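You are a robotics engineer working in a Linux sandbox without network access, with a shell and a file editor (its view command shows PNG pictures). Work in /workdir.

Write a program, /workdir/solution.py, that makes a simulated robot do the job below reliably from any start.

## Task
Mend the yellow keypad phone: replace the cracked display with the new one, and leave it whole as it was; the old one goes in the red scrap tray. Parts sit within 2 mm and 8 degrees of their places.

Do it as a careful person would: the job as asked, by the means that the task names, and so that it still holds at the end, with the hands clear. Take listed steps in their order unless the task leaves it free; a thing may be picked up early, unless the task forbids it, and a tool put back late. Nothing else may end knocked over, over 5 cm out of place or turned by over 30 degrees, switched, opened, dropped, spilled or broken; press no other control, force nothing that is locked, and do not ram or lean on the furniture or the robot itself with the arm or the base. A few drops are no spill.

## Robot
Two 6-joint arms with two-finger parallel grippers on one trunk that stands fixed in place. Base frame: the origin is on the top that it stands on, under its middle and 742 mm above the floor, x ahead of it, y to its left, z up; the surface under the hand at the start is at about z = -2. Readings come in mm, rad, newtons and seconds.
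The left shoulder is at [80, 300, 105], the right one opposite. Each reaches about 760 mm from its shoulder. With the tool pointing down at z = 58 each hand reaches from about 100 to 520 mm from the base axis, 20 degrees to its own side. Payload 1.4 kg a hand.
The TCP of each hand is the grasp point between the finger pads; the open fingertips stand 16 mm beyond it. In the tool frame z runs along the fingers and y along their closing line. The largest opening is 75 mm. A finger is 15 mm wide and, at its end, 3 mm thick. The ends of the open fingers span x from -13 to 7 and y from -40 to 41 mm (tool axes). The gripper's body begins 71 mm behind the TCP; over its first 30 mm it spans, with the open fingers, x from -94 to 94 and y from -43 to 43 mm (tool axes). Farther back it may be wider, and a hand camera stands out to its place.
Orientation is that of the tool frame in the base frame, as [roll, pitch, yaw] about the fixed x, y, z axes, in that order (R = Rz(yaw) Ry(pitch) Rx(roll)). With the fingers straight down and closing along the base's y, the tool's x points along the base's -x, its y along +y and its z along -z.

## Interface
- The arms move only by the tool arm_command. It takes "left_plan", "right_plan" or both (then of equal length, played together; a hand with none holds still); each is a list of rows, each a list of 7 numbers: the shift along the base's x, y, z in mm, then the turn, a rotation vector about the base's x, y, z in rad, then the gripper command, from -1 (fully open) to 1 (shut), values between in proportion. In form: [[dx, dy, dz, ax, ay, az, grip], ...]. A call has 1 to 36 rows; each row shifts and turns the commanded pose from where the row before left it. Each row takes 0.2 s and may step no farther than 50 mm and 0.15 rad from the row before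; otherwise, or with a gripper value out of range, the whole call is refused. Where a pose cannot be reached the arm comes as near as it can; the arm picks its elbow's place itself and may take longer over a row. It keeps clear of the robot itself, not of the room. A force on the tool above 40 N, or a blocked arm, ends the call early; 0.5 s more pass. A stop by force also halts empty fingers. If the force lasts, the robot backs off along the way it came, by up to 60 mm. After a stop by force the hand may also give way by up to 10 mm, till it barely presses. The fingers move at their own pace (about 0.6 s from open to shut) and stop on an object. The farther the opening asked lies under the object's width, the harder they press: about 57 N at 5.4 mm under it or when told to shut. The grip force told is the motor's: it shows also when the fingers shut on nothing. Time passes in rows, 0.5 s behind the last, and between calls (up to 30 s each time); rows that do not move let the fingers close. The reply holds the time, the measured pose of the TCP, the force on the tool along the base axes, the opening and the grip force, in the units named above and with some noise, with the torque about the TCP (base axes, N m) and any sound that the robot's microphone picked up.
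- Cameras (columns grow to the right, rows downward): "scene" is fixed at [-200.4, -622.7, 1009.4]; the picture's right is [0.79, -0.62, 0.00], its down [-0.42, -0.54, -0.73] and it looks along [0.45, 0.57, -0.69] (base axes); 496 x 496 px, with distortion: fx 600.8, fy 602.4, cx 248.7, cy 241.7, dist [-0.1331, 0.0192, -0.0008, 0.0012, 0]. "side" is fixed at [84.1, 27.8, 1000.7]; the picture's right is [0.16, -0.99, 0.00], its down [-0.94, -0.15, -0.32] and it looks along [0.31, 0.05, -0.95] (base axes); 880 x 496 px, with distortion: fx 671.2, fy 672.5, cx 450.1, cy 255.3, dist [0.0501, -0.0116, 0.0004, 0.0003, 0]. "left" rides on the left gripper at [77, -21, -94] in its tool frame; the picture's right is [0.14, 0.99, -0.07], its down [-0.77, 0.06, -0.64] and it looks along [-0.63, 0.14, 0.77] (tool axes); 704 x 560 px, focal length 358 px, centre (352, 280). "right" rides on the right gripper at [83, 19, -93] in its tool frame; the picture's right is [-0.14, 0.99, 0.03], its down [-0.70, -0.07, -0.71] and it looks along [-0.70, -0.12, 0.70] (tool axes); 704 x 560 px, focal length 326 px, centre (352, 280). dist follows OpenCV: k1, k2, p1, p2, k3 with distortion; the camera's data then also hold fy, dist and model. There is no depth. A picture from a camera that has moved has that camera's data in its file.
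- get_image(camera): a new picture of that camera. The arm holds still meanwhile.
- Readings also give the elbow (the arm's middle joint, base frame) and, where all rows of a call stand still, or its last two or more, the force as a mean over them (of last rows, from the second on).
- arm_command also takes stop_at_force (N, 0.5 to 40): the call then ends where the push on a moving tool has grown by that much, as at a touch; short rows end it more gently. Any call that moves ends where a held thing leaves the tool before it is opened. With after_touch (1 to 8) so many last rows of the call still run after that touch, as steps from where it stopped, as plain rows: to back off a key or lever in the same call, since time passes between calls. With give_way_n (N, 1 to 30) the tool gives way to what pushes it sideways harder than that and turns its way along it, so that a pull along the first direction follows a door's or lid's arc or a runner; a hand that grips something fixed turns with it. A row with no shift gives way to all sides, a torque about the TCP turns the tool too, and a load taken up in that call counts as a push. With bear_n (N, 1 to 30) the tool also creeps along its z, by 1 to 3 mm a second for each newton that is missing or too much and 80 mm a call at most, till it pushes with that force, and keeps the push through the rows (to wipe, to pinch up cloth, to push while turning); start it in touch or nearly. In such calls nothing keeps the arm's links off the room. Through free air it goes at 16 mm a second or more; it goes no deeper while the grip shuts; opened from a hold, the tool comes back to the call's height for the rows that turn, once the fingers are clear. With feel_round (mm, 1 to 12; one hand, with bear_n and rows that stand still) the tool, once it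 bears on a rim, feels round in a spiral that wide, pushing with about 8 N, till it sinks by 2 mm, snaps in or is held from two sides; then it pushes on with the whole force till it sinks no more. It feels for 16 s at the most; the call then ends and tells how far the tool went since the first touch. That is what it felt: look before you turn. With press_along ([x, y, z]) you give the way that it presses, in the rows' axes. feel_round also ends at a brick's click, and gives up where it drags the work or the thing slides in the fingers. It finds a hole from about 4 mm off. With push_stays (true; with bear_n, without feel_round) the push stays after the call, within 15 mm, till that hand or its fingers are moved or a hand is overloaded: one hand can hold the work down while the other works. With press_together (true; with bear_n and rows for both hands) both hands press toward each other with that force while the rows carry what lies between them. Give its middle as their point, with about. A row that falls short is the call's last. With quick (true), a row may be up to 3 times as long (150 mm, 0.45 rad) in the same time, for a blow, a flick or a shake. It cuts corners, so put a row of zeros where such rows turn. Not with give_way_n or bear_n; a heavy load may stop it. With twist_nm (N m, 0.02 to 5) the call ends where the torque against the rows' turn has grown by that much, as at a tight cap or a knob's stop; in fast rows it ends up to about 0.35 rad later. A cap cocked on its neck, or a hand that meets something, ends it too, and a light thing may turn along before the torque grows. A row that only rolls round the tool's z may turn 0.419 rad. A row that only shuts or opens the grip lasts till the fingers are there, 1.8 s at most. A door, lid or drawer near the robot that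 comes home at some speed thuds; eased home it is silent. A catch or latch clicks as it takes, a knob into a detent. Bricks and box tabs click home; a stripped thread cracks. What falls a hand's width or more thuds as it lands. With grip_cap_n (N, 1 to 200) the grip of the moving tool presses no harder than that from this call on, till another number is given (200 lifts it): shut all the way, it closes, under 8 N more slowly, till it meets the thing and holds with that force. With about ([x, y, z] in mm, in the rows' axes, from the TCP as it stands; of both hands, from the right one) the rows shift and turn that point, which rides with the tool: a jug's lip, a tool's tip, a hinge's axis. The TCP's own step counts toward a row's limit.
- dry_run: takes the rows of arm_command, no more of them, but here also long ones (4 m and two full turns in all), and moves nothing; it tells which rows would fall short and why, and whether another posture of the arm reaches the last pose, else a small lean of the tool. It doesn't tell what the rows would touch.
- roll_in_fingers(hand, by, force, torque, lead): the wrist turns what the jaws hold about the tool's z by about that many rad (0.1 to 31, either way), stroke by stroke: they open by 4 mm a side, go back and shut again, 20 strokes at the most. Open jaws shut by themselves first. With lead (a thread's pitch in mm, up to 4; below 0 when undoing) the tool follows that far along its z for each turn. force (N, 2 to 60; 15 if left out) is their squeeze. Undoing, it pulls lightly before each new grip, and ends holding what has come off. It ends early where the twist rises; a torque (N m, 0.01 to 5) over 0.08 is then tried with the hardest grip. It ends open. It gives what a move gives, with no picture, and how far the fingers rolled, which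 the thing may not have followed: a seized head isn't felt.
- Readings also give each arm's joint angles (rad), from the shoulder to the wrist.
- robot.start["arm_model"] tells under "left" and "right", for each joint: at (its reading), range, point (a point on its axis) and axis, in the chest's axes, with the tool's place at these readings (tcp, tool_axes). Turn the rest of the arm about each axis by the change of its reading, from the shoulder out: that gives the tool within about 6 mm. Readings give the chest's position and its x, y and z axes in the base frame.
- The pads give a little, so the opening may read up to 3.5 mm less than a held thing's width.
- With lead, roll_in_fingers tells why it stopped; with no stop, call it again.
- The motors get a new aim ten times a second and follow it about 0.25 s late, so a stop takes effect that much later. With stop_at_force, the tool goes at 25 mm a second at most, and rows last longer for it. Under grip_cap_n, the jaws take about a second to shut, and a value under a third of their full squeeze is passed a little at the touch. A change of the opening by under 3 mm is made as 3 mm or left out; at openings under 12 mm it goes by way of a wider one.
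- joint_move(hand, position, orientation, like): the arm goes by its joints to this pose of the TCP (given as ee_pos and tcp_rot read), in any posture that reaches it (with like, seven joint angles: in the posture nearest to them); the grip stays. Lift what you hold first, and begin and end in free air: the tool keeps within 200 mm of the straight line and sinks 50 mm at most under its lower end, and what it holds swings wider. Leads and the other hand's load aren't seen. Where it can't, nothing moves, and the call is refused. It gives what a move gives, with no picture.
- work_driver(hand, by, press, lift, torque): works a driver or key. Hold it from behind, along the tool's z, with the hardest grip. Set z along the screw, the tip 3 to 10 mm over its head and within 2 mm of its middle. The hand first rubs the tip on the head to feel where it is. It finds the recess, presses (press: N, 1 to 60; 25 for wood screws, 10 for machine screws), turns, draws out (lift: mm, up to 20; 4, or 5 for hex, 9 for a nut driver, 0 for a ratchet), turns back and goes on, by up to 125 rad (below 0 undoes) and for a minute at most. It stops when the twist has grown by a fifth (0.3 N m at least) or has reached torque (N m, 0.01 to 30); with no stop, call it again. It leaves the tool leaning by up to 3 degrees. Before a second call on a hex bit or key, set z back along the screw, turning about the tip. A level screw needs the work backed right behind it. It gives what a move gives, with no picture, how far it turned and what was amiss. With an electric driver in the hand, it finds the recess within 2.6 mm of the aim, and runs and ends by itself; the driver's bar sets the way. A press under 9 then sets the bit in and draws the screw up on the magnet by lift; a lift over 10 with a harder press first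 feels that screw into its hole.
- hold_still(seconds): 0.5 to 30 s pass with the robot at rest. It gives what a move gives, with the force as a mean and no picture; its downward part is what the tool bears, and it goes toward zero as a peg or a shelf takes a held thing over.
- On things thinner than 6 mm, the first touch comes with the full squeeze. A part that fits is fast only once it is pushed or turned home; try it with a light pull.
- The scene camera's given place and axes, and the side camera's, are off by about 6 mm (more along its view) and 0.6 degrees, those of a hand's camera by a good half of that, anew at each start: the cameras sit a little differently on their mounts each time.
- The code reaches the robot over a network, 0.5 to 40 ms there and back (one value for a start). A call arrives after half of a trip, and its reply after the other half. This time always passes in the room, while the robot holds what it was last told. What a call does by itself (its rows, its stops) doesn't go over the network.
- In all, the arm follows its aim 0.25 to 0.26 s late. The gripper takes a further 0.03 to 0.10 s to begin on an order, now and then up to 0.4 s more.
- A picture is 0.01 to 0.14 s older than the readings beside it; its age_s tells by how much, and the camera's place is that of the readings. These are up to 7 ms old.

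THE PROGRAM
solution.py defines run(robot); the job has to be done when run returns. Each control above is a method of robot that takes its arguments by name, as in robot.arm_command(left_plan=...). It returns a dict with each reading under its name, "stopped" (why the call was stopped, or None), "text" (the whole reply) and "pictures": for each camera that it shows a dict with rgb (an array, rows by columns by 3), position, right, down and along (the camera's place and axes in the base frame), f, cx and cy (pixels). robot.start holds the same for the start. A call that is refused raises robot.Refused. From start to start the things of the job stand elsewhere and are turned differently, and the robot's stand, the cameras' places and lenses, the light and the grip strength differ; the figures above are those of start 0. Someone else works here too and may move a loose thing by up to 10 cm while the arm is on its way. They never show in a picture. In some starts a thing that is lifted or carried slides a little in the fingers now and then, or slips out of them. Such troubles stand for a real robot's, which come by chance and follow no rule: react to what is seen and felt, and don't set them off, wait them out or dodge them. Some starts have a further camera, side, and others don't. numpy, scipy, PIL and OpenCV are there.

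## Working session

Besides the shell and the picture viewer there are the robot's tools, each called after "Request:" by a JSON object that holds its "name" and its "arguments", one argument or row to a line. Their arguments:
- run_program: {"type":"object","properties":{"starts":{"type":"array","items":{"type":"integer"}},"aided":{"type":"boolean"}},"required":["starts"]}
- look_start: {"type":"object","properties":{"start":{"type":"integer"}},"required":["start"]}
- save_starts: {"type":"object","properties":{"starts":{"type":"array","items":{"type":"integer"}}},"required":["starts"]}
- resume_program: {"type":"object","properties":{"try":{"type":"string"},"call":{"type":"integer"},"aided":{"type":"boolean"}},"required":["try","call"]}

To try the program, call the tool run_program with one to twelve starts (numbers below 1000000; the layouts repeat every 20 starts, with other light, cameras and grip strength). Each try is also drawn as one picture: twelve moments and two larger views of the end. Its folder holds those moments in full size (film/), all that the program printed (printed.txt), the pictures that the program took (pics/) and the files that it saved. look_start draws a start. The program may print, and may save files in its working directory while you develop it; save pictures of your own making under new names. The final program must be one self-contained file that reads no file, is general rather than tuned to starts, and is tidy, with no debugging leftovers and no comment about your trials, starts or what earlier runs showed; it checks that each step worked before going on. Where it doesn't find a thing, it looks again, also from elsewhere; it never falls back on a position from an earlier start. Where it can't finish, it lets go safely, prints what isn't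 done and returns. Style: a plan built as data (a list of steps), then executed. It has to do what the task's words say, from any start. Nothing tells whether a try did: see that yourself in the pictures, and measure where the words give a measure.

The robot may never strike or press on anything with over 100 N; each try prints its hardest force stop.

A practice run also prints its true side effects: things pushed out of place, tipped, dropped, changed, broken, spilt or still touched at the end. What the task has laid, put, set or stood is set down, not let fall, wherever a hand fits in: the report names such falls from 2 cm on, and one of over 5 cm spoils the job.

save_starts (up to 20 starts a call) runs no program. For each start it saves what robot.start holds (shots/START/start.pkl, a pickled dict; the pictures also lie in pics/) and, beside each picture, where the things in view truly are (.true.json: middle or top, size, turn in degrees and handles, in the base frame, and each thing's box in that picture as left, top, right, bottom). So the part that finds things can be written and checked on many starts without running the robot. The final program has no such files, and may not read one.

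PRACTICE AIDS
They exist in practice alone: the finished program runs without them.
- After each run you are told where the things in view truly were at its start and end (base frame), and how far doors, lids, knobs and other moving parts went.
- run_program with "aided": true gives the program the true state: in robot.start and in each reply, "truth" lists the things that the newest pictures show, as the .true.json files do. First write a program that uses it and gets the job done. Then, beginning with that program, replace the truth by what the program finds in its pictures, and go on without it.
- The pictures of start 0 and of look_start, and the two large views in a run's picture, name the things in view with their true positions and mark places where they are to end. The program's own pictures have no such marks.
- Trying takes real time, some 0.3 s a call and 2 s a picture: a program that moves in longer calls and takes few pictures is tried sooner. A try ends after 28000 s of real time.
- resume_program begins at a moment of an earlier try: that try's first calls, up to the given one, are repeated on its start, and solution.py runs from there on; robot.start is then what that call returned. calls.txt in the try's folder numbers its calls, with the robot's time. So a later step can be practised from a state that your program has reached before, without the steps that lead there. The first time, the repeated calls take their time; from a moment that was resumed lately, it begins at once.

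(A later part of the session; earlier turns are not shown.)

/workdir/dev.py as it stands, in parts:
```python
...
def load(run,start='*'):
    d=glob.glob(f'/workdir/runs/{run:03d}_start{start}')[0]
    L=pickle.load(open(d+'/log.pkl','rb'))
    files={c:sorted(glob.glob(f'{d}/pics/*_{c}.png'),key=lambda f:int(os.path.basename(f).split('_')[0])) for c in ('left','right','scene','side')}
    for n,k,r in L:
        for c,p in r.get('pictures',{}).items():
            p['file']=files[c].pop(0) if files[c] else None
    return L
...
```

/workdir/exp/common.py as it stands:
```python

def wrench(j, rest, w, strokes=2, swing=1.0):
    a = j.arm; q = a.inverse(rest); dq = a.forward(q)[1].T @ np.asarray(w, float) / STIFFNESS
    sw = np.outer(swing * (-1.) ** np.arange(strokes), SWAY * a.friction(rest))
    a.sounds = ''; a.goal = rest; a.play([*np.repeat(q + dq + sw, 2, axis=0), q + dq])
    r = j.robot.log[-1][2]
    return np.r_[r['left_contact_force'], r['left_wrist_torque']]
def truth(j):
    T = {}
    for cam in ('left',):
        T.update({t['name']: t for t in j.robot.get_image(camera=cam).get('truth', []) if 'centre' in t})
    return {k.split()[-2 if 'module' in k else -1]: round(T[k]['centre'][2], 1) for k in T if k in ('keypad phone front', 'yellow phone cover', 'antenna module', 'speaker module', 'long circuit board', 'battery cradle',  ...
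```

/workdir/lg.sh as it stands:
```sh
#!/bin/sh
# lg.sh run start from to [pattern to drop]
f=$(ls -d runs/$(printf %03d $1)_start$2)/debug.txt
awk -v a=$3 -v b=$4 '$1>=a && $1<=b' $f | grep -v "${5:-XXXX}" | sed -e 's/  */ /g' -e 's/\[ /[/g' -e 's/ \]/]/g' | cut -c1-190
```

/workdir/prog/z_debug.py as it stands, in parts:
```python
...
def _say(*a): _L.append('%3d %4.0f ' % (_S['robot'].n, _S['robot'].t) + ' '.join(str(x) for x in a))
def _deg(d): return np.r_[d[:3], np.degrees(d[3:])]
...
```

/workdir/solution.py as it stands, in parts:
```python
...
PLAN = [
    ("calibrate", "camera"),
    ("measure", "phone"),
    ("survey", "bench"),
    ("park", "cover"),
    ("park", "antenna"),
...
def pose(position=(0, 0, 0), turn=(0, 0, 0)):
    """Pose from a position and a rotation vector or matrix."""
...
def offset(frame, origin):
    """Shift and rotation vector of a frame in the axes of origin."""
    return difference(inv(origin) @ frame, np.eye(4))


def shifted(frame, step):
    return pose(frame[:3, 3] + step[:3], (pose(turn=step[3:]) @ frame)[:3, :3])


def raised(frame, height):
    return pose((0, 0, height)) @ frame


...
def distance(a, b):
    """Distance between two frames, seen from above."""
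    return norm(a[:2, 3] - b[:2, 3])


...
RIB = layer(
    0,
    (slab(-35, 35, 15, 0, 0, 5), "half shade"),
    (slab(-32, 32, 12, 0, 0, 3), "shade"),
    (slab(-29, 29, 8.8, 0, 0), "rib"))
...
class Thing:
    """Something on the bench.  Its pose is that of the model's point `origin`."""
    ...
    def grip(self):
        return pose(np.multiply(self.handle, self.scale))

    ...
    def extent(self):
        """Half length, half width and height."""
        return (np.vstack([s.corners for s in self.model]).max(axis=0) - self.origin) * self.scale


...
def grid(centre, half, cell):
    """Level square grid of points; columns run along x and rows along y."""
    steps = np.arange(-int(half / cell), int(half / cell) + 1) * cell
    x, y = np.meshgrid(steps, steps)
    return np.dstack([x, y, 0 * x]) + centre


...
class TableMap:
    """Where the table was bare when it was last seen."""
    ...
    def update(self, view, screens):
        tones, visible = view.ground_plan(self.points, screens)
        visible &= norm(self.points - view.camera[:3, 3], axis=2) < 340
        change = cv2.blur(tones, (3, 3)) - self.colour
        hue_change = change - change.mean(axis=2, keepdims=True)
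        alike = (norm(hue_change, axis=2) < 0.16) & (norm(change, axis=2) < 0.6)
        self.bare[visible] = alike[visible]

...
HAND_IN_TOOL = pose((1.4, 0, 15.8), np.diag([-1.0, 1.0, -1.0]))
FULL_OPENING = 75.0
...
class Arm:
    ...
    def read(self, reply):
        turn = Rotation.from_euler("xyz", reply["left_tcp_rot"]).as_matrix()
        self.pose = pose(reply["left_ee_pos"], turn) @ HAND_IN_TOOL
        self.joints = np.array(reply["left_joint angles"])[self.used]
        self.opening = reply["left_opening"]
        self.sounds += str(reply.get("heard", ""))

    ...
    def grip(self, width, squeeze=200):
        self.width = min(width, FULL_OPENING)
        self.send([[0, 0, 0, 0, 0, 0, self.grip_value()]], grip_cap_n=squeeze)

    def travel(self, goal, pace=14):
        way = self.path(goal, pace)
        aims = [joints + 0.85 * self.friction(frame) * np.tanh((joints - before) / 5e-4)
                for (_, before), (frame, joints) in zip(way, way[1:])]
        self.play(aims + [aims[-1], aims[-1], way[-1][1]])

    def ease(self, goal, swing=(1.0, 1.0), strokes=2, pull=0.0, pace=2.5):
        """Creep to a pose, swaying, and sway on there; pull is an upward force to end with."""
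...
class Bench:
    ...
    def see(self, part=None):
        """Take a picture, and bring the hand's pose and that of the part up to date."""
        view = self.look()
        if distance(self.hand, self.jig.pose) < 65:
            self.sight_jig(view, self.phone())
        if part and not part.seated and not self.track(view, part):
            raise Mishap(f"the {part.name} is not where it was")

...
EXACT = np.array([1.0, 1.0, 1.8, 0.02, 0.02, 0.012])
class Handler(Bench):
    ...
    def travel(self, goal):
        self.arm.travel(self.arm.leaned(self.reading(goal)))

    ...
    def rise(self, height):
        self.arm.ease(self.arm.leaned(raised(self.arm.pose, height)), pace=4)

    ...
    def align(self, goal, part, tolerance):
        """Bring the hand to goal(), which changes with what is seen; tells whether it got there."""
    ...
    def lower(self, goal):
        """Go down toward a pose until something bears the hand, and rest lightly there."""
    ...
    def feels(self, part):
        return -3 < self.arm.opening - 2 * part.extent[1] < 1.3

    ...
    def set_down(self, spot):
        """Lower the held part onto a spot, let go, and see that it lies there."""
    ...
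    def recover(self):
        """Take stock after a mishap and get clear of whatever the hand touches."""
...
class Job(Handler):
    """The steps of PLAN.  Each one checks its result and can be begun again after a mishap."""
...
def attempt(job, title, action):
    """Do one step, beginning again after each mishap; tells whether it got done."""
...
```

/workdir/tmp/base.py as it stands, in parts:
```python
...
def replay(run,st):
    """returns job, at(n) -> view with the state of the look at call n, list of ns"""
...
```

View /workdir/tmp/m.png

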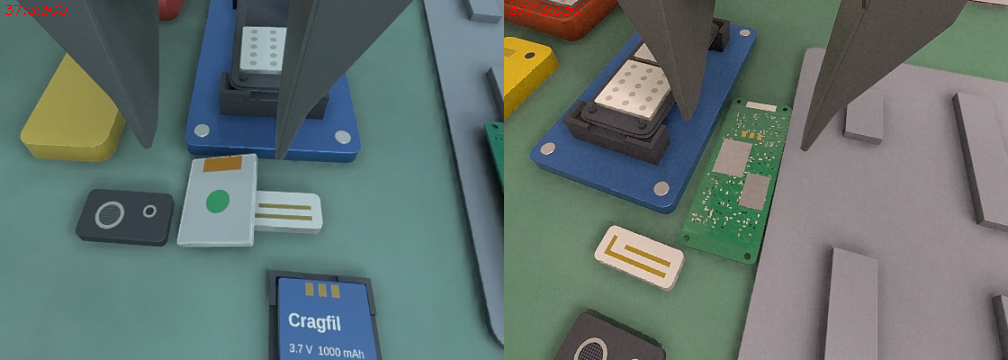

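```bash
cd /workdir && n=$(grep -m1 "== snap_on speaker" runs/037_start12/debug.txt | awk '{print $1}'); ./lg.sh 37 12 $n $((n+100)) 'settle\|grip\|travel\|hover\|approach\|recover\|release' | cut -c1-150; grep -B7 -m1 "MISHAP" runs/037_start5/debug.txt | sed 's/  */ /g' | cut -c1-150
```

```text
434 873 see [0.94, 0.88, 0.88] hand-part [20.81 0.38 11.18 -0.4 -0.15 -0.21] seat [-0.42 -0.34 0.17 0. 0. -0.07]
434 873 misfit cradle free [-0.42 -0.34 0.17 0. 0. -0.07]
434 873 == snap_on speaker
434 873 grasp speaker
441 885 see [1.0] hand-part [1.21 0.5 13.81 -0.01 -0.1 -0.01]
443 890 see [1.0] hand-part [0.03 -0.78 2.64 -0.03 0.16 0.12]
445 891 see [1.0] hand-part [-0.19 0.07 2.91 -0.03 0.16 0.09]
445 891 lift speaker
447 894 see [0.92] hold [-0.13 0.07 2.88 -0.05 0.27 0.1]
450 900 see [0.93, 0.95] hold [-0.09 0.06 2.84 -0.06 0.18 0.11] seat [2.7 1.48 11.29 -0.42 0.34 0.14]
458 926 see [0.96, 0.89] hold [0.02 0.08 2.71 -0.07 0.06 0.11] seat [-0.69 -0.29 6.19 0.13 0.4 -0.16]
461 933 see [0.98, 0.81] hold [0.01 0.08 2.7 -0.07 -0.02 0.08] seat [0.34 -1.09 6.78 -0.07 -0.1 -0.01]
463 937 see [0.96, 0.84] hold [0.04 0.09 2.68 -0.09 -0.03 0.09] seat [0.65 0.06 6.93 -0.06 -0.08 0.08]
465 944 lowered [-0.62 -0.28 1.23 -0.01 -0.01 -0.14]
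466 944 see [0.99, 0.96] hold [-0.06 0.08 2.73 -0.09 0.25 0.08] seat [0.13 -0.02 1.27 -0.07 -0.24 -0.03]
466 944 misfit speaker held [0.13 -0.02 1.27 -0.07 -0.24 -0.03]
466 944 press
470 952 HEARD snap None [-1.5, 0.1, 15.1]
474 959 see [0.98, 0.92, 0.88] hand-part [2.08 -0.11 9.26 -0.11 -0.84 0.01] seat [-1.94 -0.06 2.2 0. 0. -0.33]
474 959 misfit speaker free [-1.94 -0.06 2.2 0. 0. -0.33]
474 959 !! MISHAP the speaker is not in its seat 
477 964 == snap_on speaker
477 964 grasp speaker
483 973 see [0.95, 0.94] hand-part [-2.1 0.05 13.02 0.11 0.16 -0.3] seat [-2.13 -0.07 2.48 0. 0. -0.18]
485 976 see [0.95, 0.89, 0.87] hand-part [0.53 -1.13 11.52 0.1 -0.05 -0.19] seat [-2.52 -0.15 2.97 0. 0. -0.02]
487 981 see [0.98, 0.96] hand-part [-1.9 0.31 4.01 -0.14 0.09 0.13] seat [-1.11 0.09 1.19 0. 0. -0.13]
489 985 see [0.99, 0.95] hand-part [0.23 -1.01 1.93 0.07 -0.02 0.13] seat [-1.2 0.06 1.3 0. 0. -0.16]
491 986 see [0.98, 0.94] hand-part [0.02 0.27 2.19 0.37 0.01 0.34] seat [-0.96 0.05 0.99 0. 0. -0.38]
491 986 lift speaker
510 1016 HEARD pop None [8.2, -3.9, 1.8]
510 1016 unsnap speaker 19 [2.0, -1.2, -7.7] [-0.04, -0.04, -0.06] pop
512 1020 parted [1.0, 1.0, 0.86]
513 1020 see [0.92, 1.0] hold [-0.95 0.11 3.27 0.56 -0.4 0.13] seat [0.5 -0.7 24.26 -0.5 0.29 -0.56]
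515 1022 see [0.97, 0.84] hold [-0.84 0.1 3.14 0.54 -0.45 0.15] seat [-0.88 -0. 11.52 -0.32 0.17 0.13]
517 1027 see [0.98, 0.86] hold [-0.76 0.12 3.05 0.54 -0.48 0.14] seat [-0.4 -1.06 5.79 0.21 -0.03 -0.31]
519 1030 see [0.98, 0.83] hold [-0.8 0.11 3.09 0.52 -0.52 0.16] seat [0.23 0.26 6.16 0.12 0.05 -0.09]
521 1038 lowered [-0.35 0.3 1.17 -0.08 -0.26 0.01]
522 1038 see [0.99, 0.99] hold [-0.93 0.1 3.2 0.55 -0.3 0.13] seat [0.17 -0.04 1.36 -0.09 -0.39 0.01]
522 1038 misfit speaker held [0.17 -0.04 1.36 -0.09 -0.39 0.01]
522 1038 press
526 1045 HEARD snap None [-3.3, 1.8, 15.2]
530 1052 see [0.98, 0.9, 0.9] hand-part [1.13 1.28 10.88 -0.04 -1.12 0.52] seat [-1.36 0.02 1.53 0. 0. -0.35]
530 1052 misfit speaker free [-1.36 0.02 1.53 0. 0. -0.35]
530 1052 !! MISHAP the speaker is not in its seat 
533 1058 == snap_on speaker
533 1058 grasp speaker
353 704 see [0.9, 0.91] hold [20.65 0.15 1.42 -0.38 -0.55 -0.18] seat [-0.67 -0.39 1.55 -0.09 0.42 -0.1 ]
353 704 misfit cradle held [-0.67 -0.39 1.55 -0.09 0.42 -0.1 ]
353 704 press
361 720 release
362 721 grip 51.0 50.8
364 725 see [0.92, 0.9, 0.89] hand-part [20.73 1.91 11.7 -1.28 -0.93 0.31] seat [-0.88 -0.09 1.65 0. 0. -0.58]
364 725 misfit cradle free [-0.88 -0.09 1.65 0. 0. -0.58]
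364 725 !! MISHAP the cradle is not in its seat 
```

```bash
cd /workdir && cat > res.py <<'E'
# res.py run start call [exp]: build solution.py that goes on from that call with the job's state restored
import sys,base64,zlib,re
exec(open('tmp/base.py').read())
run_,st,call=map(int,sys.argv[1:4]); L=load(run_,st); start=L[0][2]
tool=lambda r: pose(r['left_ee_pos'],Rotation.from_euler('xyz',r['left_tcp_rot']).as_matrix())
cmd=tool(start); i=0; g=-1; bare=None
for n,k,r in L[1:]:
    if n=='note':
        if 'things' in k: state=k
        if 'bare' in k: bare=k['bare']
        continue
    if i==call: break
    i+=1
    if n=='arm_command':
        for row in k['left_plan']: cmd=shifted(cmd,np.array(row[:6])); g=row[6]
        if r['stopped']: cmd=tool(r)
step=0; sag=np.zeros(6)
for l in open(glob.glob(f'runs/{run_:03d}_start{st}')[0]+'/debug.txt'):
    w=l.split()
    if not w[0].isdigit() or int(w[0])>call: break
    if w[2]=='==': step=[n for n,p in enumerate(PLAN) if p[0]==w[3] and (len(w)==4 or p[1]==' '.join(w[4:]))][0]
    if ' sag ' in l: sag=np.array(re.findall(r'-?[\d.]+(?:e-?\d+)?',l.split('sag')[1]),float)/1000
blob=base64.b64encode(zlib.compress(pickle.dumps(dict(state=state,bare=bare,cmd=cmd,g=g,step=step,sag=sag,start={k:start[k] for k in ('arm_model','chest position')})))).decode()
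src=''.join(open(f).read() for f in sorted(glob.glob('prog/[a-e]_*.py')))+open('exp/common.py').read()+'''
def restore(robot):
    import base64, zlib, pickle
    D = pickle.loads(zlib.decompress(base64.b64decode(%r))); k = D['state']
    robot.start = {**robot.start, **D['start']}; robot.log[0][2].update(D['start'])
    j = Job(robot); j.bias = k['bias']; j.mounting = k['mounting']; j.hold = k['hold']
    for t in [j.jig, j.tray, *j.parts.values()]: t.pose, t.seated, t.fallen, t.scale = k['things'][t.name]
    j.held = j.parts.get(k['held']); j.ribs = [Thing('rib', RIB, pose=q) for q in k['ribs']]
    if k.get('mat') is not None: j.mat = k['mat']
    j.table = TableMap.__new__(TableMap); j.table.points = grid(j.jig.pose[:3, 3], 330, 3.0); j.table.bare = D['bare']; j.table.update = lambda *a: None
    j.arm.commanded = D['cmd'] @ HAND_IN_TOOL; j.arm.width = (1 - D['g']) * FULL_OPENING / 2; j.arm.sag = D['sag']
    return j, D['step']
def run(robot):
    j, step = restore(robot)
    for verb, name in PLAN[step:]:
        if not attempt(j, verb + ' ' + name, lambda: getattr(j, verb)(j.parts.get(name))): return
    print('done')
''' % blob
if len(sys.argv)>4: src+=open(f'exp/{sys.argv[4]}.py').read()
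open('solution.py','w').write(src+open('prog/z_debug.py').read()); print(PLAN[step],state['held'],state['n'])
E
cat > exp/e5.py <<'E'
def run(robot):
    j, _ = restore(robot); a = j.arm; b = j.parts['board']; W = 2 * b.extent[1]
    j.ribs.sort(key=lambda r: distance(r.pose, j.hand)); rib = j.ribs[0].pose
    j.set_down(rib @ pose((0, -35, -8)))
    for lean, press, mode, sway in [(0, 2, 22, 1), (0, 2, 22, 0), (0, 2, 6, 0), (0, 2, 'pos', 0), (0, 10, 22, 0), (0, 10, 'pos', 0), (0, 10, 57, 0), (-12, 4, 22, 0), (-12, 4, 'pos', 0), (12, 4, 22, 0), (12, 4, 'pos', 0), (-30, 4, 12, 0)]:
        a.grip(W + 6); G = pose(turn=(0, np.radians(lean), 0))
        try:
            j.travel(b.pose @ raised(G, 14)); j.align(lambda: b.pose @ raised(G, 10), b, EXACT); j.lower(b.pose @ G); a.ease(a.goal, pull=-press)
            if mode == 'pos': a.grip(W + 2); a.grip(W - 1.3)
            else: a.grip(0, mode)
            w0 = a.opening; j.see(b); o = _deg(offset(j.hand, b.pose)); top = raised(a.pose, 7); a.goal = a.pose; ok = 'lift'
            try:
                (a.ease(top, pace=3) if sway else a.travel(top, pace=1.5)); ok = 'sway' if j.feels(b) else ok
                a.ease(top, strokes=6); ok = 'HOLDS' if j.feels(b) else ok
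            except Mishap: pass
            _say('CYCLE', lean, press, mode, sway, round(w0 - W, 1), o, ok)
            if ok == 'HOLDS': a.ease(raised(top, -7))
            a.grip(W + 6); j.rise(10)
        except Mishap as e: _say('CYCLE', lean, press, mode, e); j.recover()
E
python res.py 37 13 319 e5; grep -m8 " ribs " runs/037_start13/debug.txt | cut -c1-200
```

```text
('mount', 'board') board 319
 32   43   ribs []
 34   48   ribs []
 36   54   ribs []
 38   60   ribs [(0.69, 133.0, 37.0, 9), (0.66, 146.0, -30.0, 9), (0.65, 218.0, 50.0, 9), (0.61, 230.0, -17.0, 9)]
 40   66   ribs [(0.71, 221.0, 51.0, 9), (0.65, 229.0, -16.0, 9), (0.49, 323.0, -0.0, 12)]
 42   69   ribs [(0.53, 327.0, 1.0, 9)]
216  384   ribs [(0.59, 220.0, 50.0, 9)]
```

```bash
cd /workdir && sed -i "s/    j.set_down(rib @ pose((0, -35, -8)))/    j.set_down(pose((275, 460, j.jig.pose[2, 3]), j.jig.pose[:3, :3]))/" exp/e5.py && python res.py 37 13 319 e5 && python - <<'E'
import cv2,glob
ims=[cv2.imread(sorted(glob.glob(f'runs/037_start{s}/film/*'))[-1]) for s in (13,3)]
print([i.shape for i in ims], sorted(glob.glob('runs/037_start13/film/*'))[-3:])
import numpy as np
cv2.imwrite('tmp/m.png',np.hstack([cv2.resize(i,(640,int(640*i.shape[0]/i.shape[1]))) for i in ims]))
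E
```

```text
('mount', 'board') board 319
[(400, 640, 3), (400, 640, 3)] ['runs/037_start13/film/09_591s.png', 'runs/037_start13/film/10_694s.png', 'runs/037_start13/film/11_786s.png']
```

View /workdir/tmp/m.png

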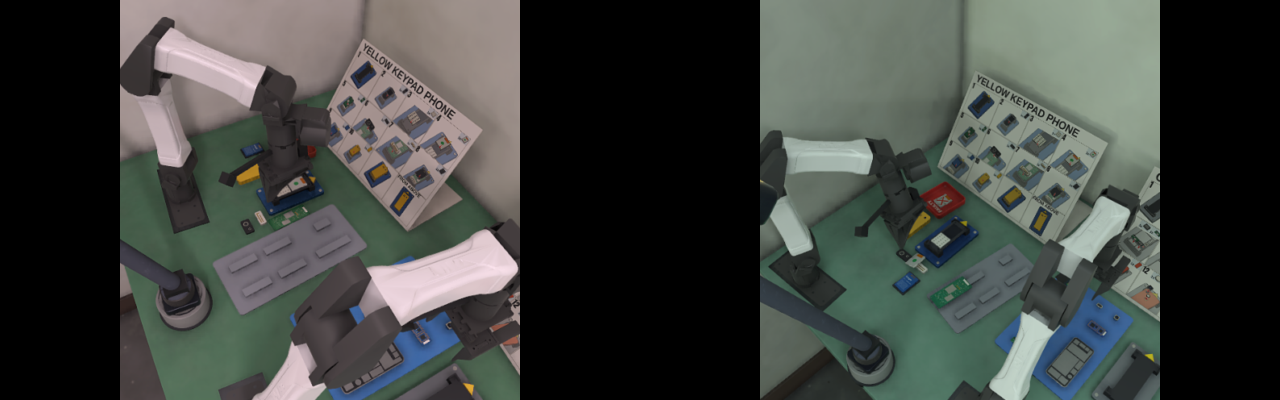

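```bash
cd /workdir && python - <<'E'
exec(open('tmp/base.py').read())
j,at,ns=replay(37,13); at(ns[-1]); bare=[k['bare'] for n,k,r in j.log if n=='note' and 'bare' in k][0]; P=grid(j.jig.pose[:3,3],330,3.)
c=np.argmin(abs(P[0,:,0]-275)); print([(int(P[r,c,1]),int(bare[r,c])) for r in range(165,221,5)])
E
```

```text
[(358, 1), (373, 1), (388, 1), (403, 1), (418, 1), (433, 1), (448, 1), (463, 1), (478, 1), (493, 1), (508, 1), (523, 0)]
```

Request:
{"name": "resume_program", "arguments": {
  "try": "037_start13",
  "call": 319
}}

```text
start 13: the program ran to its end; ended at 626 s after 3 calls; force stops 0; side effects: none; picture: runs/038_start13/film.png
truly, at the start (base frame, mm): new display middle [342.0, 76.0, 10.0], turned -81.0 degrees; keypad phone front middle [310.0, 199.0, 25.0], turned -85.0 degrees; yellow phone cover middle [310.0, 199.0, 30.0], turned -85.0 degrees; red scrap tray top [371.0, 334.0, 2.0], turned -87.0 degrees; small main board middle [411.0, -241.0, 11.0], turned -85.0 degrees; red scrap tray middle [371.0, 334.0, 9.0], turned -87.0 degrees; rear camera middle [473.0, -255.0, 12.0], turned -85.0 degrees; phone earpiece middle [469.0, -207.0, 11.0], turned -85.0 degrees; small phone frame middle [289.0, -254.0, 11.0], turned -85.0 degrees; blue parts mat middle [350.0, -194.0, 4.0], turned -85.0 degrees; large shield middle [404.0, -169.0, 11.0], turned -85.0 degrees; sim reader middle [338.0, -172.0, 11.0], turned -85.0 degrees; front camera middle [465.0, -159.0, 12.0], turned -85.0 degrees; vibration motor middle [282.0, -177.0, 11.0], turned -85.0 degrees; leaflet middle [575.0, 193.0, 124.0], turned -81.0 degrees; small shield middle [400.0, -117.0, 11.0], turned -85.0 degrees
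truly, at the end (base frame, mm): new display middle [329.0, 200.0, 25.0], turned -85.0 degrees; key mat middle [287.0, 197.0, 25.0], turned -84.0 degrees; long circuit board middle [286.0, 121.0, 1.0], turned -82.0 degrees; blue phone battery middle [270.0, 378.0, 2.0], turned -85.0 degrees; keypad phone front middle [310.0, 199.0, 25.0], turned -85.0 degrees; speaker module middle [180.0, 141.0, 1.0], turned -85.0 degrees; antenna module middle [217.0, 152.0, 1.0], turned -85.0 degrees; battery cradle middle [270.0, 378.0, 0.0], turned -85.0 degrees; yellow phone cover middle [250.0, 298.0, 5.0], turned -85.0 degrees; cracked display middle [375.0, 334.0, 4.0], turned -85.0 degrees; red scrap tray top [371.0, 335.0, 2.0], turned -87.0 degrees; small main board middle [411.0, -241.0, 11.0], turned -85.0 degrees; rear camera middle [473.0, -255.0, 12.0], turned -85.0 degrees; grey parts mat middle [246.0, 29.0, 3.0], turned -81.0 degrees; phone earpiece middle [469.0, -207.0, 11.0], turned -85.0 degrees; small phone frame middle [289.0, -254.0, 11.0], turned -85.0 degrees
^^^^^^^^^^^^^^
  File "solution.py", line 1512, in g
    r = f(*a, **k)
  File "solution.py", line 693, in travel
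    self.play(aims + [aims[-1], aims[-1], way[-1][1]])
    ~~~~~~~~~^^^^^^^^^^^^^^^^^^^^^^^^^^^^^^^^^^^^^^^^^
  File "solution.py", line 673, in play
    self.send(rows[first:first + 36], **options)
    ~~~~~~~~~^^^^^^^^^^^^^^^^^^^^^^^^^^^^^^^^^^^
  File "solution.py", line 680, in send
    raise Mishap(f"the arm stopped ({reply['stopped']})")
<run_path>.Mishap: the arm stopped (stopped in row 8 (left hand): the held thing left the tool; the commanded pose is now the measured one)
```

```bash
cd /workdir && ls runs | tail -1; grep -h "CYCLE\|MISHAP" runs/038*/debug.txt | cut -c10-130 | sed 's/  */ /g'
```

```text
038_start13
!! MISHAP the arm stopped (stopped in row 8 (left hand): the held thing left the tool; the commanded pose is now the meas
```

```bash
cd /workdir && grep -A1 "lift board" runs/037_start5/debug.txt | cut -c1-60 | head -2; grep " place \| scale" runs/037_start5/debug.txt; n=$(grep -A1 "lift board" runs/037_start5/debug.txt | sed -n 2p | awk '{print $1}'); sed -i "s/(275, 460,/(310, 440,/" exp/e5.py;  python res.py 37 5 $n e5
```

```text
223  417   lift board
225  421     see [0.99, 0.91] hold [-1.58  0.09 -1.99 -0.25 
 20   20   scale 0.9626
 30   43   scale 0.9502
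 83  128   place table [-30. 100.]
124  203   place table [-110.    0.]
150  253   place table [ -0. 180.]
199  356   place table [-80. 170.]
225  421   place rib [ -27. -108.]
('park', 'board') board 225
```

Request:
{"name": "resume_program", "arguments": {
  "try": "037_start5",
  "call": 225
}}

```text
start 5: the program ran to its end; ended at 1736 s after 450 calls; force stops 0; side effects: none; picture: runs/039_start5/film.png
truly, at the start (base frame, mm): new display middle [426.0, 53.0, 8.0], turned -95.0 degrees; keypad phone front middle [356.0, 169.0, 22.0], turned -95.0 degrees; yellow phone cover middle [356.0, 169.0, 26.0], turned -95.0 degrees; red scrap tray top [461.0, 331.0, -2.0], turned -92.0 degrees; rear camera middle [429.0, -297.0, 9.0], turned -95.0 degrees; small main board middle [375.0, -276.0, 7.0], turned -95.0 degrees; phone earpiece middle [433.0, -255.0, 8.0], turned -95.0 degrees; red scrap tray middle [461.0, 331.0, 5.0], turned -92.0 degrees; large shield middle [381.0, -211.0, 8.0], turned -95.0 degrees; front camera middle [436.0, -212.0, 8.0], turned -95.0 degrees; blue parts mat middle [328.0, -225.0, 0.0], turned -95.0 degrees; sim reader middle [321.0, -204.0, 8.0], turned -95.0 degrees; headphone jack middle [440.0, -171.0, 8.0], turned -95.0 degrees; small shield middle [384.0, -165.0, 8.0], turned -95.0 degrees; small phone frame middle [264.0, -269.0, 8.0], turned -95.0 degrees; memory card reader middle [324.0, -162.0, 8.0], turned -95.0 degrees
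truly, at the end (base frame, mm): new display middle [426.0, 53.0, 8.0], turned -95.0 degrees; key mat middle [333.0, 171.0, 21.0], turned -95.0 degrees; long circuit board middle [317.0, 448.0, -5.0], turned -95.0 degrees; blue phone battery middle [287.0, 340.0, -2.0], turned -95.0 degrees; keypad phone front middle [356.0, 169.0, 22.0], turned -95.0 degrees; speaker module middle [370.0, 343.0, -3.0], turned -95.0 degrees; antenna module middle [246.0, 178.0, -3.0], turned -95.0 degrees; battery cradle middle [287.0, 339.0, -4.0], turned -95.0 degrees; yellow phone cover middle [332.0, 268.0, 1.0], turned -95.0 degrees; cracked display middle [376.0, 167.0, 21.0], turned -95.0 degrees; red scrap tray top [461.0, 331.0, -2.0], turned -92.0 degrees; rear camera middle [429.0, -297.0, 9.0], turned -95.0 degrees; small main board middle [375.0, -276.0, 7.0], turned -95.0 degrees; phone earpiece middle [433.0, -255.0, 8.0], turned -95.0 degrees; large shield middle [381.0, -211.0, 8.0], turned -95.0 degrees; front camera middle [436.0, -212.0, 8.0], turned -95.0 degrees
```

```bash
cd /workdir && grep -h "CYCLE" runs/039*/debug.txt | cut -c10-130 | sed 's/  */ /g'
```

```text
CYCLE 0 2 22 1 -39.0 [ 7.45 -11.22 0.64 0.43 -1.61 -0.53] lift
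CYCLE 0 2 22 0 -39.0 [ 4.32 -12.42 6.9 -0.31 0.34 -2.25] lift
CYCLE 0 2 6 0 -39.0 [ 6.29 -11.31 6.31 -0.18 -0.23 -2.83] lift
CYCLE 0 2 pos 0 -1.1 [ 5.82 -11.69 6.17 -0.29 -0.24 -2.69] HOLDS
CYCLE 0 10 22 the arm stopped (stopped in row 6 (left hand): the arm was blocked; the commanded pose is now the measured 
CYCLE 0 10 pos 0 -1.1 [ 5.4 -14.84 5.58 -1.08 -0.27 -2.19] HOLDS
CYCLE 0 10 57 0 -39.0 [ 10.47 -12.5 1.42 -0.52 -1.27 -2.4 ] lift
CYCLE -12 4 22 the arm stopped (stopped in row 3 (left hand): the arm was blocked; the commanded pose is now the measured
CYCLE -12 4 pos the arm stopped (stopped in row 4 (left hand): the arm was blocked; the commanded pose is now the measure
CYCLE 12 4 22 the arm stopped (stopped in row 3 (left hand): the arm was blocked; the commanded pose is now the measured 
CYCLE 12 4 pos the arm stopped (stopped in row 3 (left hand): the arm was blocked; the commanded pose is now the measured
CYCLE -30 4 12 the arm stopped (stopped in row 4 (left hand): the arm was blocked; the commanded pose is now the measured
```

```bash
cd /workdir && python - <<'E'
import cv2,glob,numpy as np
a=cv2.imread(sorted(glob.glob('runs/039_start5/film/*'))[-1])[:,120:520]; b=cv2.imread(sorted(glob.glob('runs/039_start5/pics/*left.png'))[5])[::-1,::-1]
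cv2.imwrite('tmp/m.png',np.hstack([a,cv2.resize(b,(503,400))]))
E
```

```text
(no output)
```

View /workdir/tmp/m.png

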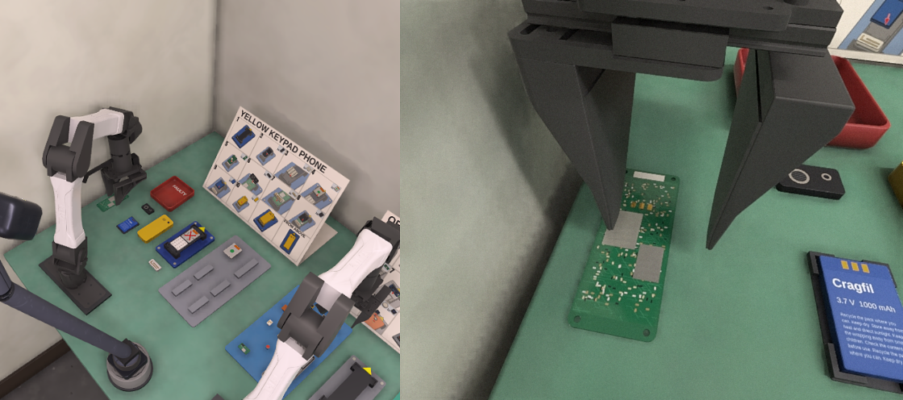

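```bash
cd /workdir && ls && wc -l prog/*.py && cat prog/a_head.py prog/b_models.py
```

```text
ba.py
build.sh
dev.py
ed.py
exp
exp.sh
fake.py
lg.sh
mont.py
pics
plot.py
prog
prog_v1
pv.py
res.py
runs
shots
solution.py
src
start0
tmp
  107 prog/a_head.py
  176 prog/b_models.py
  274 prog/c_vision.py
  162 prog/d_arm.py
  719 prog/e_work.py
   67 prog/z_debug.py
 1505 total
"""Replace the cracked display of the yellow keypad phone.

The left hand does the whole job under its own camera.  Things are found by
matching simple solid models to the picture, and since the arm's readings are
off by millimetres and degrees, every exact move is corrected by what is seen.

Lengths are in mm, angles in rad, forces in N.  A pose is a 4x4 matrix.  The
"hand" frame lies between the fingertips; it has the base's axes when the
fingers point straight down.
"""
from collections import namedtuple
from dataclasses import dataclass
from types import SimpleNamespace

import cv2
import numpy as np
from numpy.linalg import inv, norm
from scipy.spatial.transform import Rotation

# Each step is a method of Job and what it works on.  The battery stays in its cradle.
PLAN = [
    ("calibrate", "camera"),
    ("measure", "phone"),
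    ("survey", "bench"),
    ("park", "cover"),
    ("park", "antenna"),
    ("park", "speaker"),
    ("park", "cradle"),
    ("park", "board"),
    ("scrap", "cracked display"),
    ("lay_in", "new display"),
    ("mount", "board"),
    ("snap_on", "cradle"),
    ("snap_on", "speaker"),
    ("snap_on", "antenna"),
    ("snap_on", "cover"),
]
ATTEMPTS = 7


class Mishap(Exception):
    """A step did not work out; it may be tried again."""


# ---------------------------------------------------------------- poses

def pose(position=(0, 0, 0), turn=(0, 0, 0)):
    """Pose from a position and a rotation vector or matrix."""
    turn = np.asarray(turn, float)
    result = np.eye(4)
    result[:3, :3] = turn if turn.ndim == 2 else cv2.Rodrigues(turn)[0]
    result[:3, 3] = position
    return result


def pose_from_axes(position, axes):
    return pose(position, Rotation.from_matrix(np.transpose(axes)).as_matrix())


def apply(frame, points):
    return np.asarray(points, float) @ frame[:3, :3].T + frame[:3, 3]


def difference(to, origin):
    """Shift and rotation vector, in base axes, that lead from origin to `to`."""
    turn = Rotation.from_matrix(to[:3, :3] @ origin[:3, :3].T)
    return np.r_[to[:3, 3] - origin[:3, 3], turn.as_rotvec()]


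def offset(frame, origin):
    """Shift and rotation vector of a frame in the axes of origin."""
    return difference(inv(origin) @ frame, np.eye(4))


def shifted(frame, step):
    return pose(frame[:3, 3] + step[:3], (pose(turn=step[3:]) @ frame)[:3, :3])


def raised(frame, height):
    return pose((0, 0, height)) @ frame


def at_height(frame, z):
    return raised(frame, z - frame[2, 3])


def heading(frame):
    return np.arctan2(frame[1, 0], frame[0, 0])


def levelled(frame):
    return pose(frame[:3, 3], (0, 0, heading(frame)))


def reversed_ends(frame):
    return frame @ pose(turn=(0, 0, np.pi))


def tilt(frame):
    return np.arccos(min(frame[2, 2], 1))


def distance(a, b):
    """Distance between two frames, seen from above."""
    return norm(a[:2, 3] - b[:2, 3])


# ---------------------------------------------------------------- models

# Only the differences between these colours are used, so a cast does no harm.
COLOURS = {
    "ground": (98, 127, 116), "blue": (30, 58, 115), "steel": (150, 155, 155),
    "black": (36, 38, 40), "slate": (62, 64, 70), "grey": (140, 145, 142),
    "white": (185, 190, 188), "yellow": (180, 140, 25), "gold": (135, 110, 50),
    "orange": (160, 95, 30), "red": (138, 40, 30), "green": (45, 135, 80),
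    "board": (30, 100, 60), "battery": (30, 75, 145), "finger": (40, 46, 45),
    "rib": (108, 140, 128), "half shade": (90, 117, 107), "shade": (78, 102, 93),
}

# A convex solid.  Its outline counts by `weight`; higher layers hide lower ones.
Solid = namedtuple("Solid", "corners colour weight layer moves", defaults=(1, 0, False))


def prism(outline, z0, z1):
    return np.array([(x, y, z) for z in (z0, z1) for x, y in outline], float)


def slab(x0, x1, half_width, z0, z1, radius=0.0, y=0.0):
    """Box with rounded upright edges."""
    side = half_width - radius
    centres = [(x1 - radius, side), (x0 + radius, side),
               (x0 + radius, -side), (x1 - radius, -side)]
    arc = np.linspace(0, np.pi / 2, 6 if radius else 1)
    return prism([(cx + radius * np.cos(a), y + cy + radius * np.sin(a))
                  for k, (cx, cy) in enumerate(centres) for a in arc + k * np.pi / 2], z0, z1)


def disc(x, y, radius, z, thickness=0.0):
    return slab(x - radius, x + radius, radius, z - thickness, z, radius, y)


def layer(number, *solids):
    return [Solid(*solid)._replace(layer=number) for solid in solids]


# The phone's parts as they sit in the jig, at nominal size: the origin is on the
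# table under the phone's middle, and x points to the jig's arrow.
JIG = layer(
    0,
    (slab(-79.9, 79.4, 45.3, 0, 10.05, 5.8), "blue"),
    *[(disc(x, y, 3.9, 10.85, 0.8), "steel", 2) for x in (-71, 71.1) for y in (-36.55, 36.55)],
    (prism([(61, 11), (61, -11), (79, 0)], 10, 20), "yellow", 0),
    (slab(43.2, 59.4, 27.8, 10.05, 27.6), "black", 0.5),
    (slab(-50, 50, 20, 10.05, 27.6), "black", 0),
    (slab(-59.4, -43.2, 27.8, 10.05, 27.6), "black"))
FRONT = layer(
    1,
    (slab(-55, 55, 23.5, 23.6, 26, 8), "black", 0),
    (slab(-43, -5, 18, 28.8, 29.6, 1.5), "white"),
    *[(disc(-37.9 + 7 * i, y, 2, 29.6), "grey", 0.3) for i in range(5) for y in (-11, 0, 11)])
DISPLAY = layer(
    2,
    (slab(-1.05, 42.75, 17.05, 26.35, 30.15, 1), "white"),
    (slab(34.5, 42.75, 10, 30.15, 30.15), "orange"))
GREEN_DOT = layer(2, (disc(18.5, 0, 5.8, 30.15), "green"))
RED_CROSS = layer(2, *[
    (prism([(5.5, 10.1 * s), (7.2, 12 * s), (31.9, -10.1 * s), (30.2, -12 * s)], 30.15, 30.15),
     "red") for s in (1, -1)])
BOARD = layer(
    3,
    (slab(-51.5, 51.5, 20.5, 30.4, 31.55, 4.3), "board"),
    (slab(44.2, 49.5, 10, 31.55, 31.55), "white"),
    (slab(-8, 16, 9, 31.55, 31.55, y=7), "grey"),
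    (slab(-24, -4, 6.5, 31.55, 31.55, y=-11), "grey"))
CRADLE = layer(
    5,
    (slab(-33.3, 27.2, 20.5, 31.55, 32.7), "black", 0.5),
    *[(slab(x0, x1, 20.1, 32.7, 35.5), "black", 0) for x0, x1 in ((-32.5, -20), (13.5, 26.4))],
    (slab(-29.4, 23.4, 16.95, 33.3, 38.1, 1), "battery"),
    *[(slab(17.8, 22.1, 1.5, 38.1, 38.1, y=y), "gold") for y in (-5, 0, 5)])
SPEAKER = layer(
    4,
    (slab(28, 51.2, 20.35, 32.3, 37.85, 3), "black"),
    (disc(38.95, 7, 6.6, 37.85), "steel"),
    (disc(38.95, 7, 4.9, 37.85), "slate"),
    (disc(41.95, -11, 3.1, 37.85), "steel"),
    (disc(41.95, -11, 1.7, 37.85), "black"))
ANTENNA = layer(
    6,
    (slab(-51.6, -34.55, 20.5, 31.55, 37.7, 3.1), "white"),
    (slab(-48, -46, 16, 37.8, 37.8), "gold"),
    (slab(-48, -39, 1, 37.8, 37.8, y=15), "gold"),
    (slab(-43, -41, 12, 37.8, 37.8, y=-4), "gold"))
COVER = layer(
    7,
    (slab(-55, 55, 23.57, 25.6, 39.8, 8), "yellow"),
    (disc(42.15, -10.95, 3.25, 39.8), "black"))

# The tray and a rib of the parts mat, each about the middle of the face that bears things.
TRAY = layer(0, (slab(-49, 49, 52, -4, 17, 9), "red"))
RIB = layer(
    0,
    (slab(-35, 35, 15, 0, 0, 5), "half shade"),
    (slab(-32, 32, 12, 0, 0, 3), "shade"),
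    (slab(-29, 29, 8.8, 0, 0), "rib"))
MAT_ROUND_RIB = np.array([250, 36])     # how far the mat may extend along and across a rib

# One finger in the hand frame, with its inner face at y = 0, and the gripper above it.
FINGER = np.array([
    (-5.6, 0, 0), (-5.9, 2.7, -0.1), (5.7, 0, 0.2), (12.7, 0, 8.8), (19.1, 0.1, 16.1),
    (-5.9, 0.5, 27.8), (-6, 7.55, 27.3), (-6, 23.7, 65.8), (-6, 3, 72.8), (56.7, 2.65, 58.2)])
FINGER_ROOT = np.vstack([FINGER[7:] - (0, 0, 5), slab(-15, 61, 20, 78, 82, y=17)])
GRIPPER_BODY = slab(-21, 81, 60, 78, 101)


def hand_model(opening):
    pieces = ((FINGER[:7], 1), (FINGER[4:], 1), (FINGER_ROOT, 0))
    fingers = [((corners + (0, opening / 2, 0)) * (1, side, 1), "finger", weight)
               for side in (-1, 1) for corners, weight in pieces]
    return layer(99, *fingers, (GRIPPER_BODY, "finger", 0))


def placed(solids, frame, moves=False):
    return [s._replace(corners=apply(frame, s.corners), moves=moves) for s in solids]


@dataclass(eq=False)
class Thing:
    """Something on the bench.  Its pose is that of the model's point `origin`."""
    name: str
    model: list
    origin: tuple = (0, 0, 0)
    rests_at: float = 0.0       # usual height of the origin above the table
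    handle: tuple = (0, 0, 0)   # where the fingertips go in a good grip
    leeway: float = 0.0         # by how much that height may be missed
    squeeze: float = 0.0
    snaps: bool = False         # whether a catch holds it in its seat
    rocking: float = 0.0        # how much it is rocked while it is pulled out of that catch
    entry: float = 0.0          # height above its seat at which it is clear of it
    rib_places: tuple = (0,)    # where along a rib it may be laid
    seated: bool = False
    fallen: bool = False
    load: tuple = ()            # parts that have come along with it
    scale: float = 1.0
    pose: np.ndarray = None

    @property
    def solids(self):
        """The model about its origin; a loose part hides all that are seated."""
        return [s._replace(corners=(s.corners - self.origin) * self.scale,
                           layer=s.layer * (1 if self.seated else 8))
                for thing in (self, *self.load) for s in thing.model]

    @property
    def grip(self):
        return pose(np.multiply(self.handle, self.scale))

    @property
    def extent(self):
        """Half length, half width and height."""
        return (np.vstack([s.corners for s in self.model]).max(axis=0) - self.origin) * self.scale


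def phone_parts():
    """Rocking frees the small parts early, but on the cover it works the phone out of the jig."""
    display = dict(origin=(20.85, 0, 26.35), handle=(0, 0, 1.7), leeway=0.8, squeeze=18, entry=4)
    caught = dict(squeeze=45, snaps=True, seated=True)
    module = dict(handle=(0, 0, 2.4), leeway=2, rocking=1, entry=6, rib_places=(-16, 16), **caught)
    return [
        Thing("cover", COVER, (0, 0, 25.6), handle=(0, 0, 5.5), leeway=3, entry=16,
              rib_places=(-14,), **caught),
        Thing("antenna", ANTENNA, (-43.1, 0, 31.55), **module),
        Thing("speaker", SPEAKER, (39.6, 0, 31.9), **module),
        Thing("cradle", CRADLE, (-3, 0, 31.55), handle=(21.5, 0, 1.4), leeway=1.2, rocking=0.7,
              entry=6, **caught),
        Thing("board", BOARD, (0, 0, 30.4), handle=(-2, 0, -1.6), leeway=1.2, squeeze=22, entry=7,
              seated=True),
        Thing("front", FRONT, seated=True),
        Thing("cracked display", DISPLAY + RED_CROSS, seated=True, **display),
        Thing("new display", DISPLAY + GREEN_DOT, rests_at=11, **display),
    ]
```

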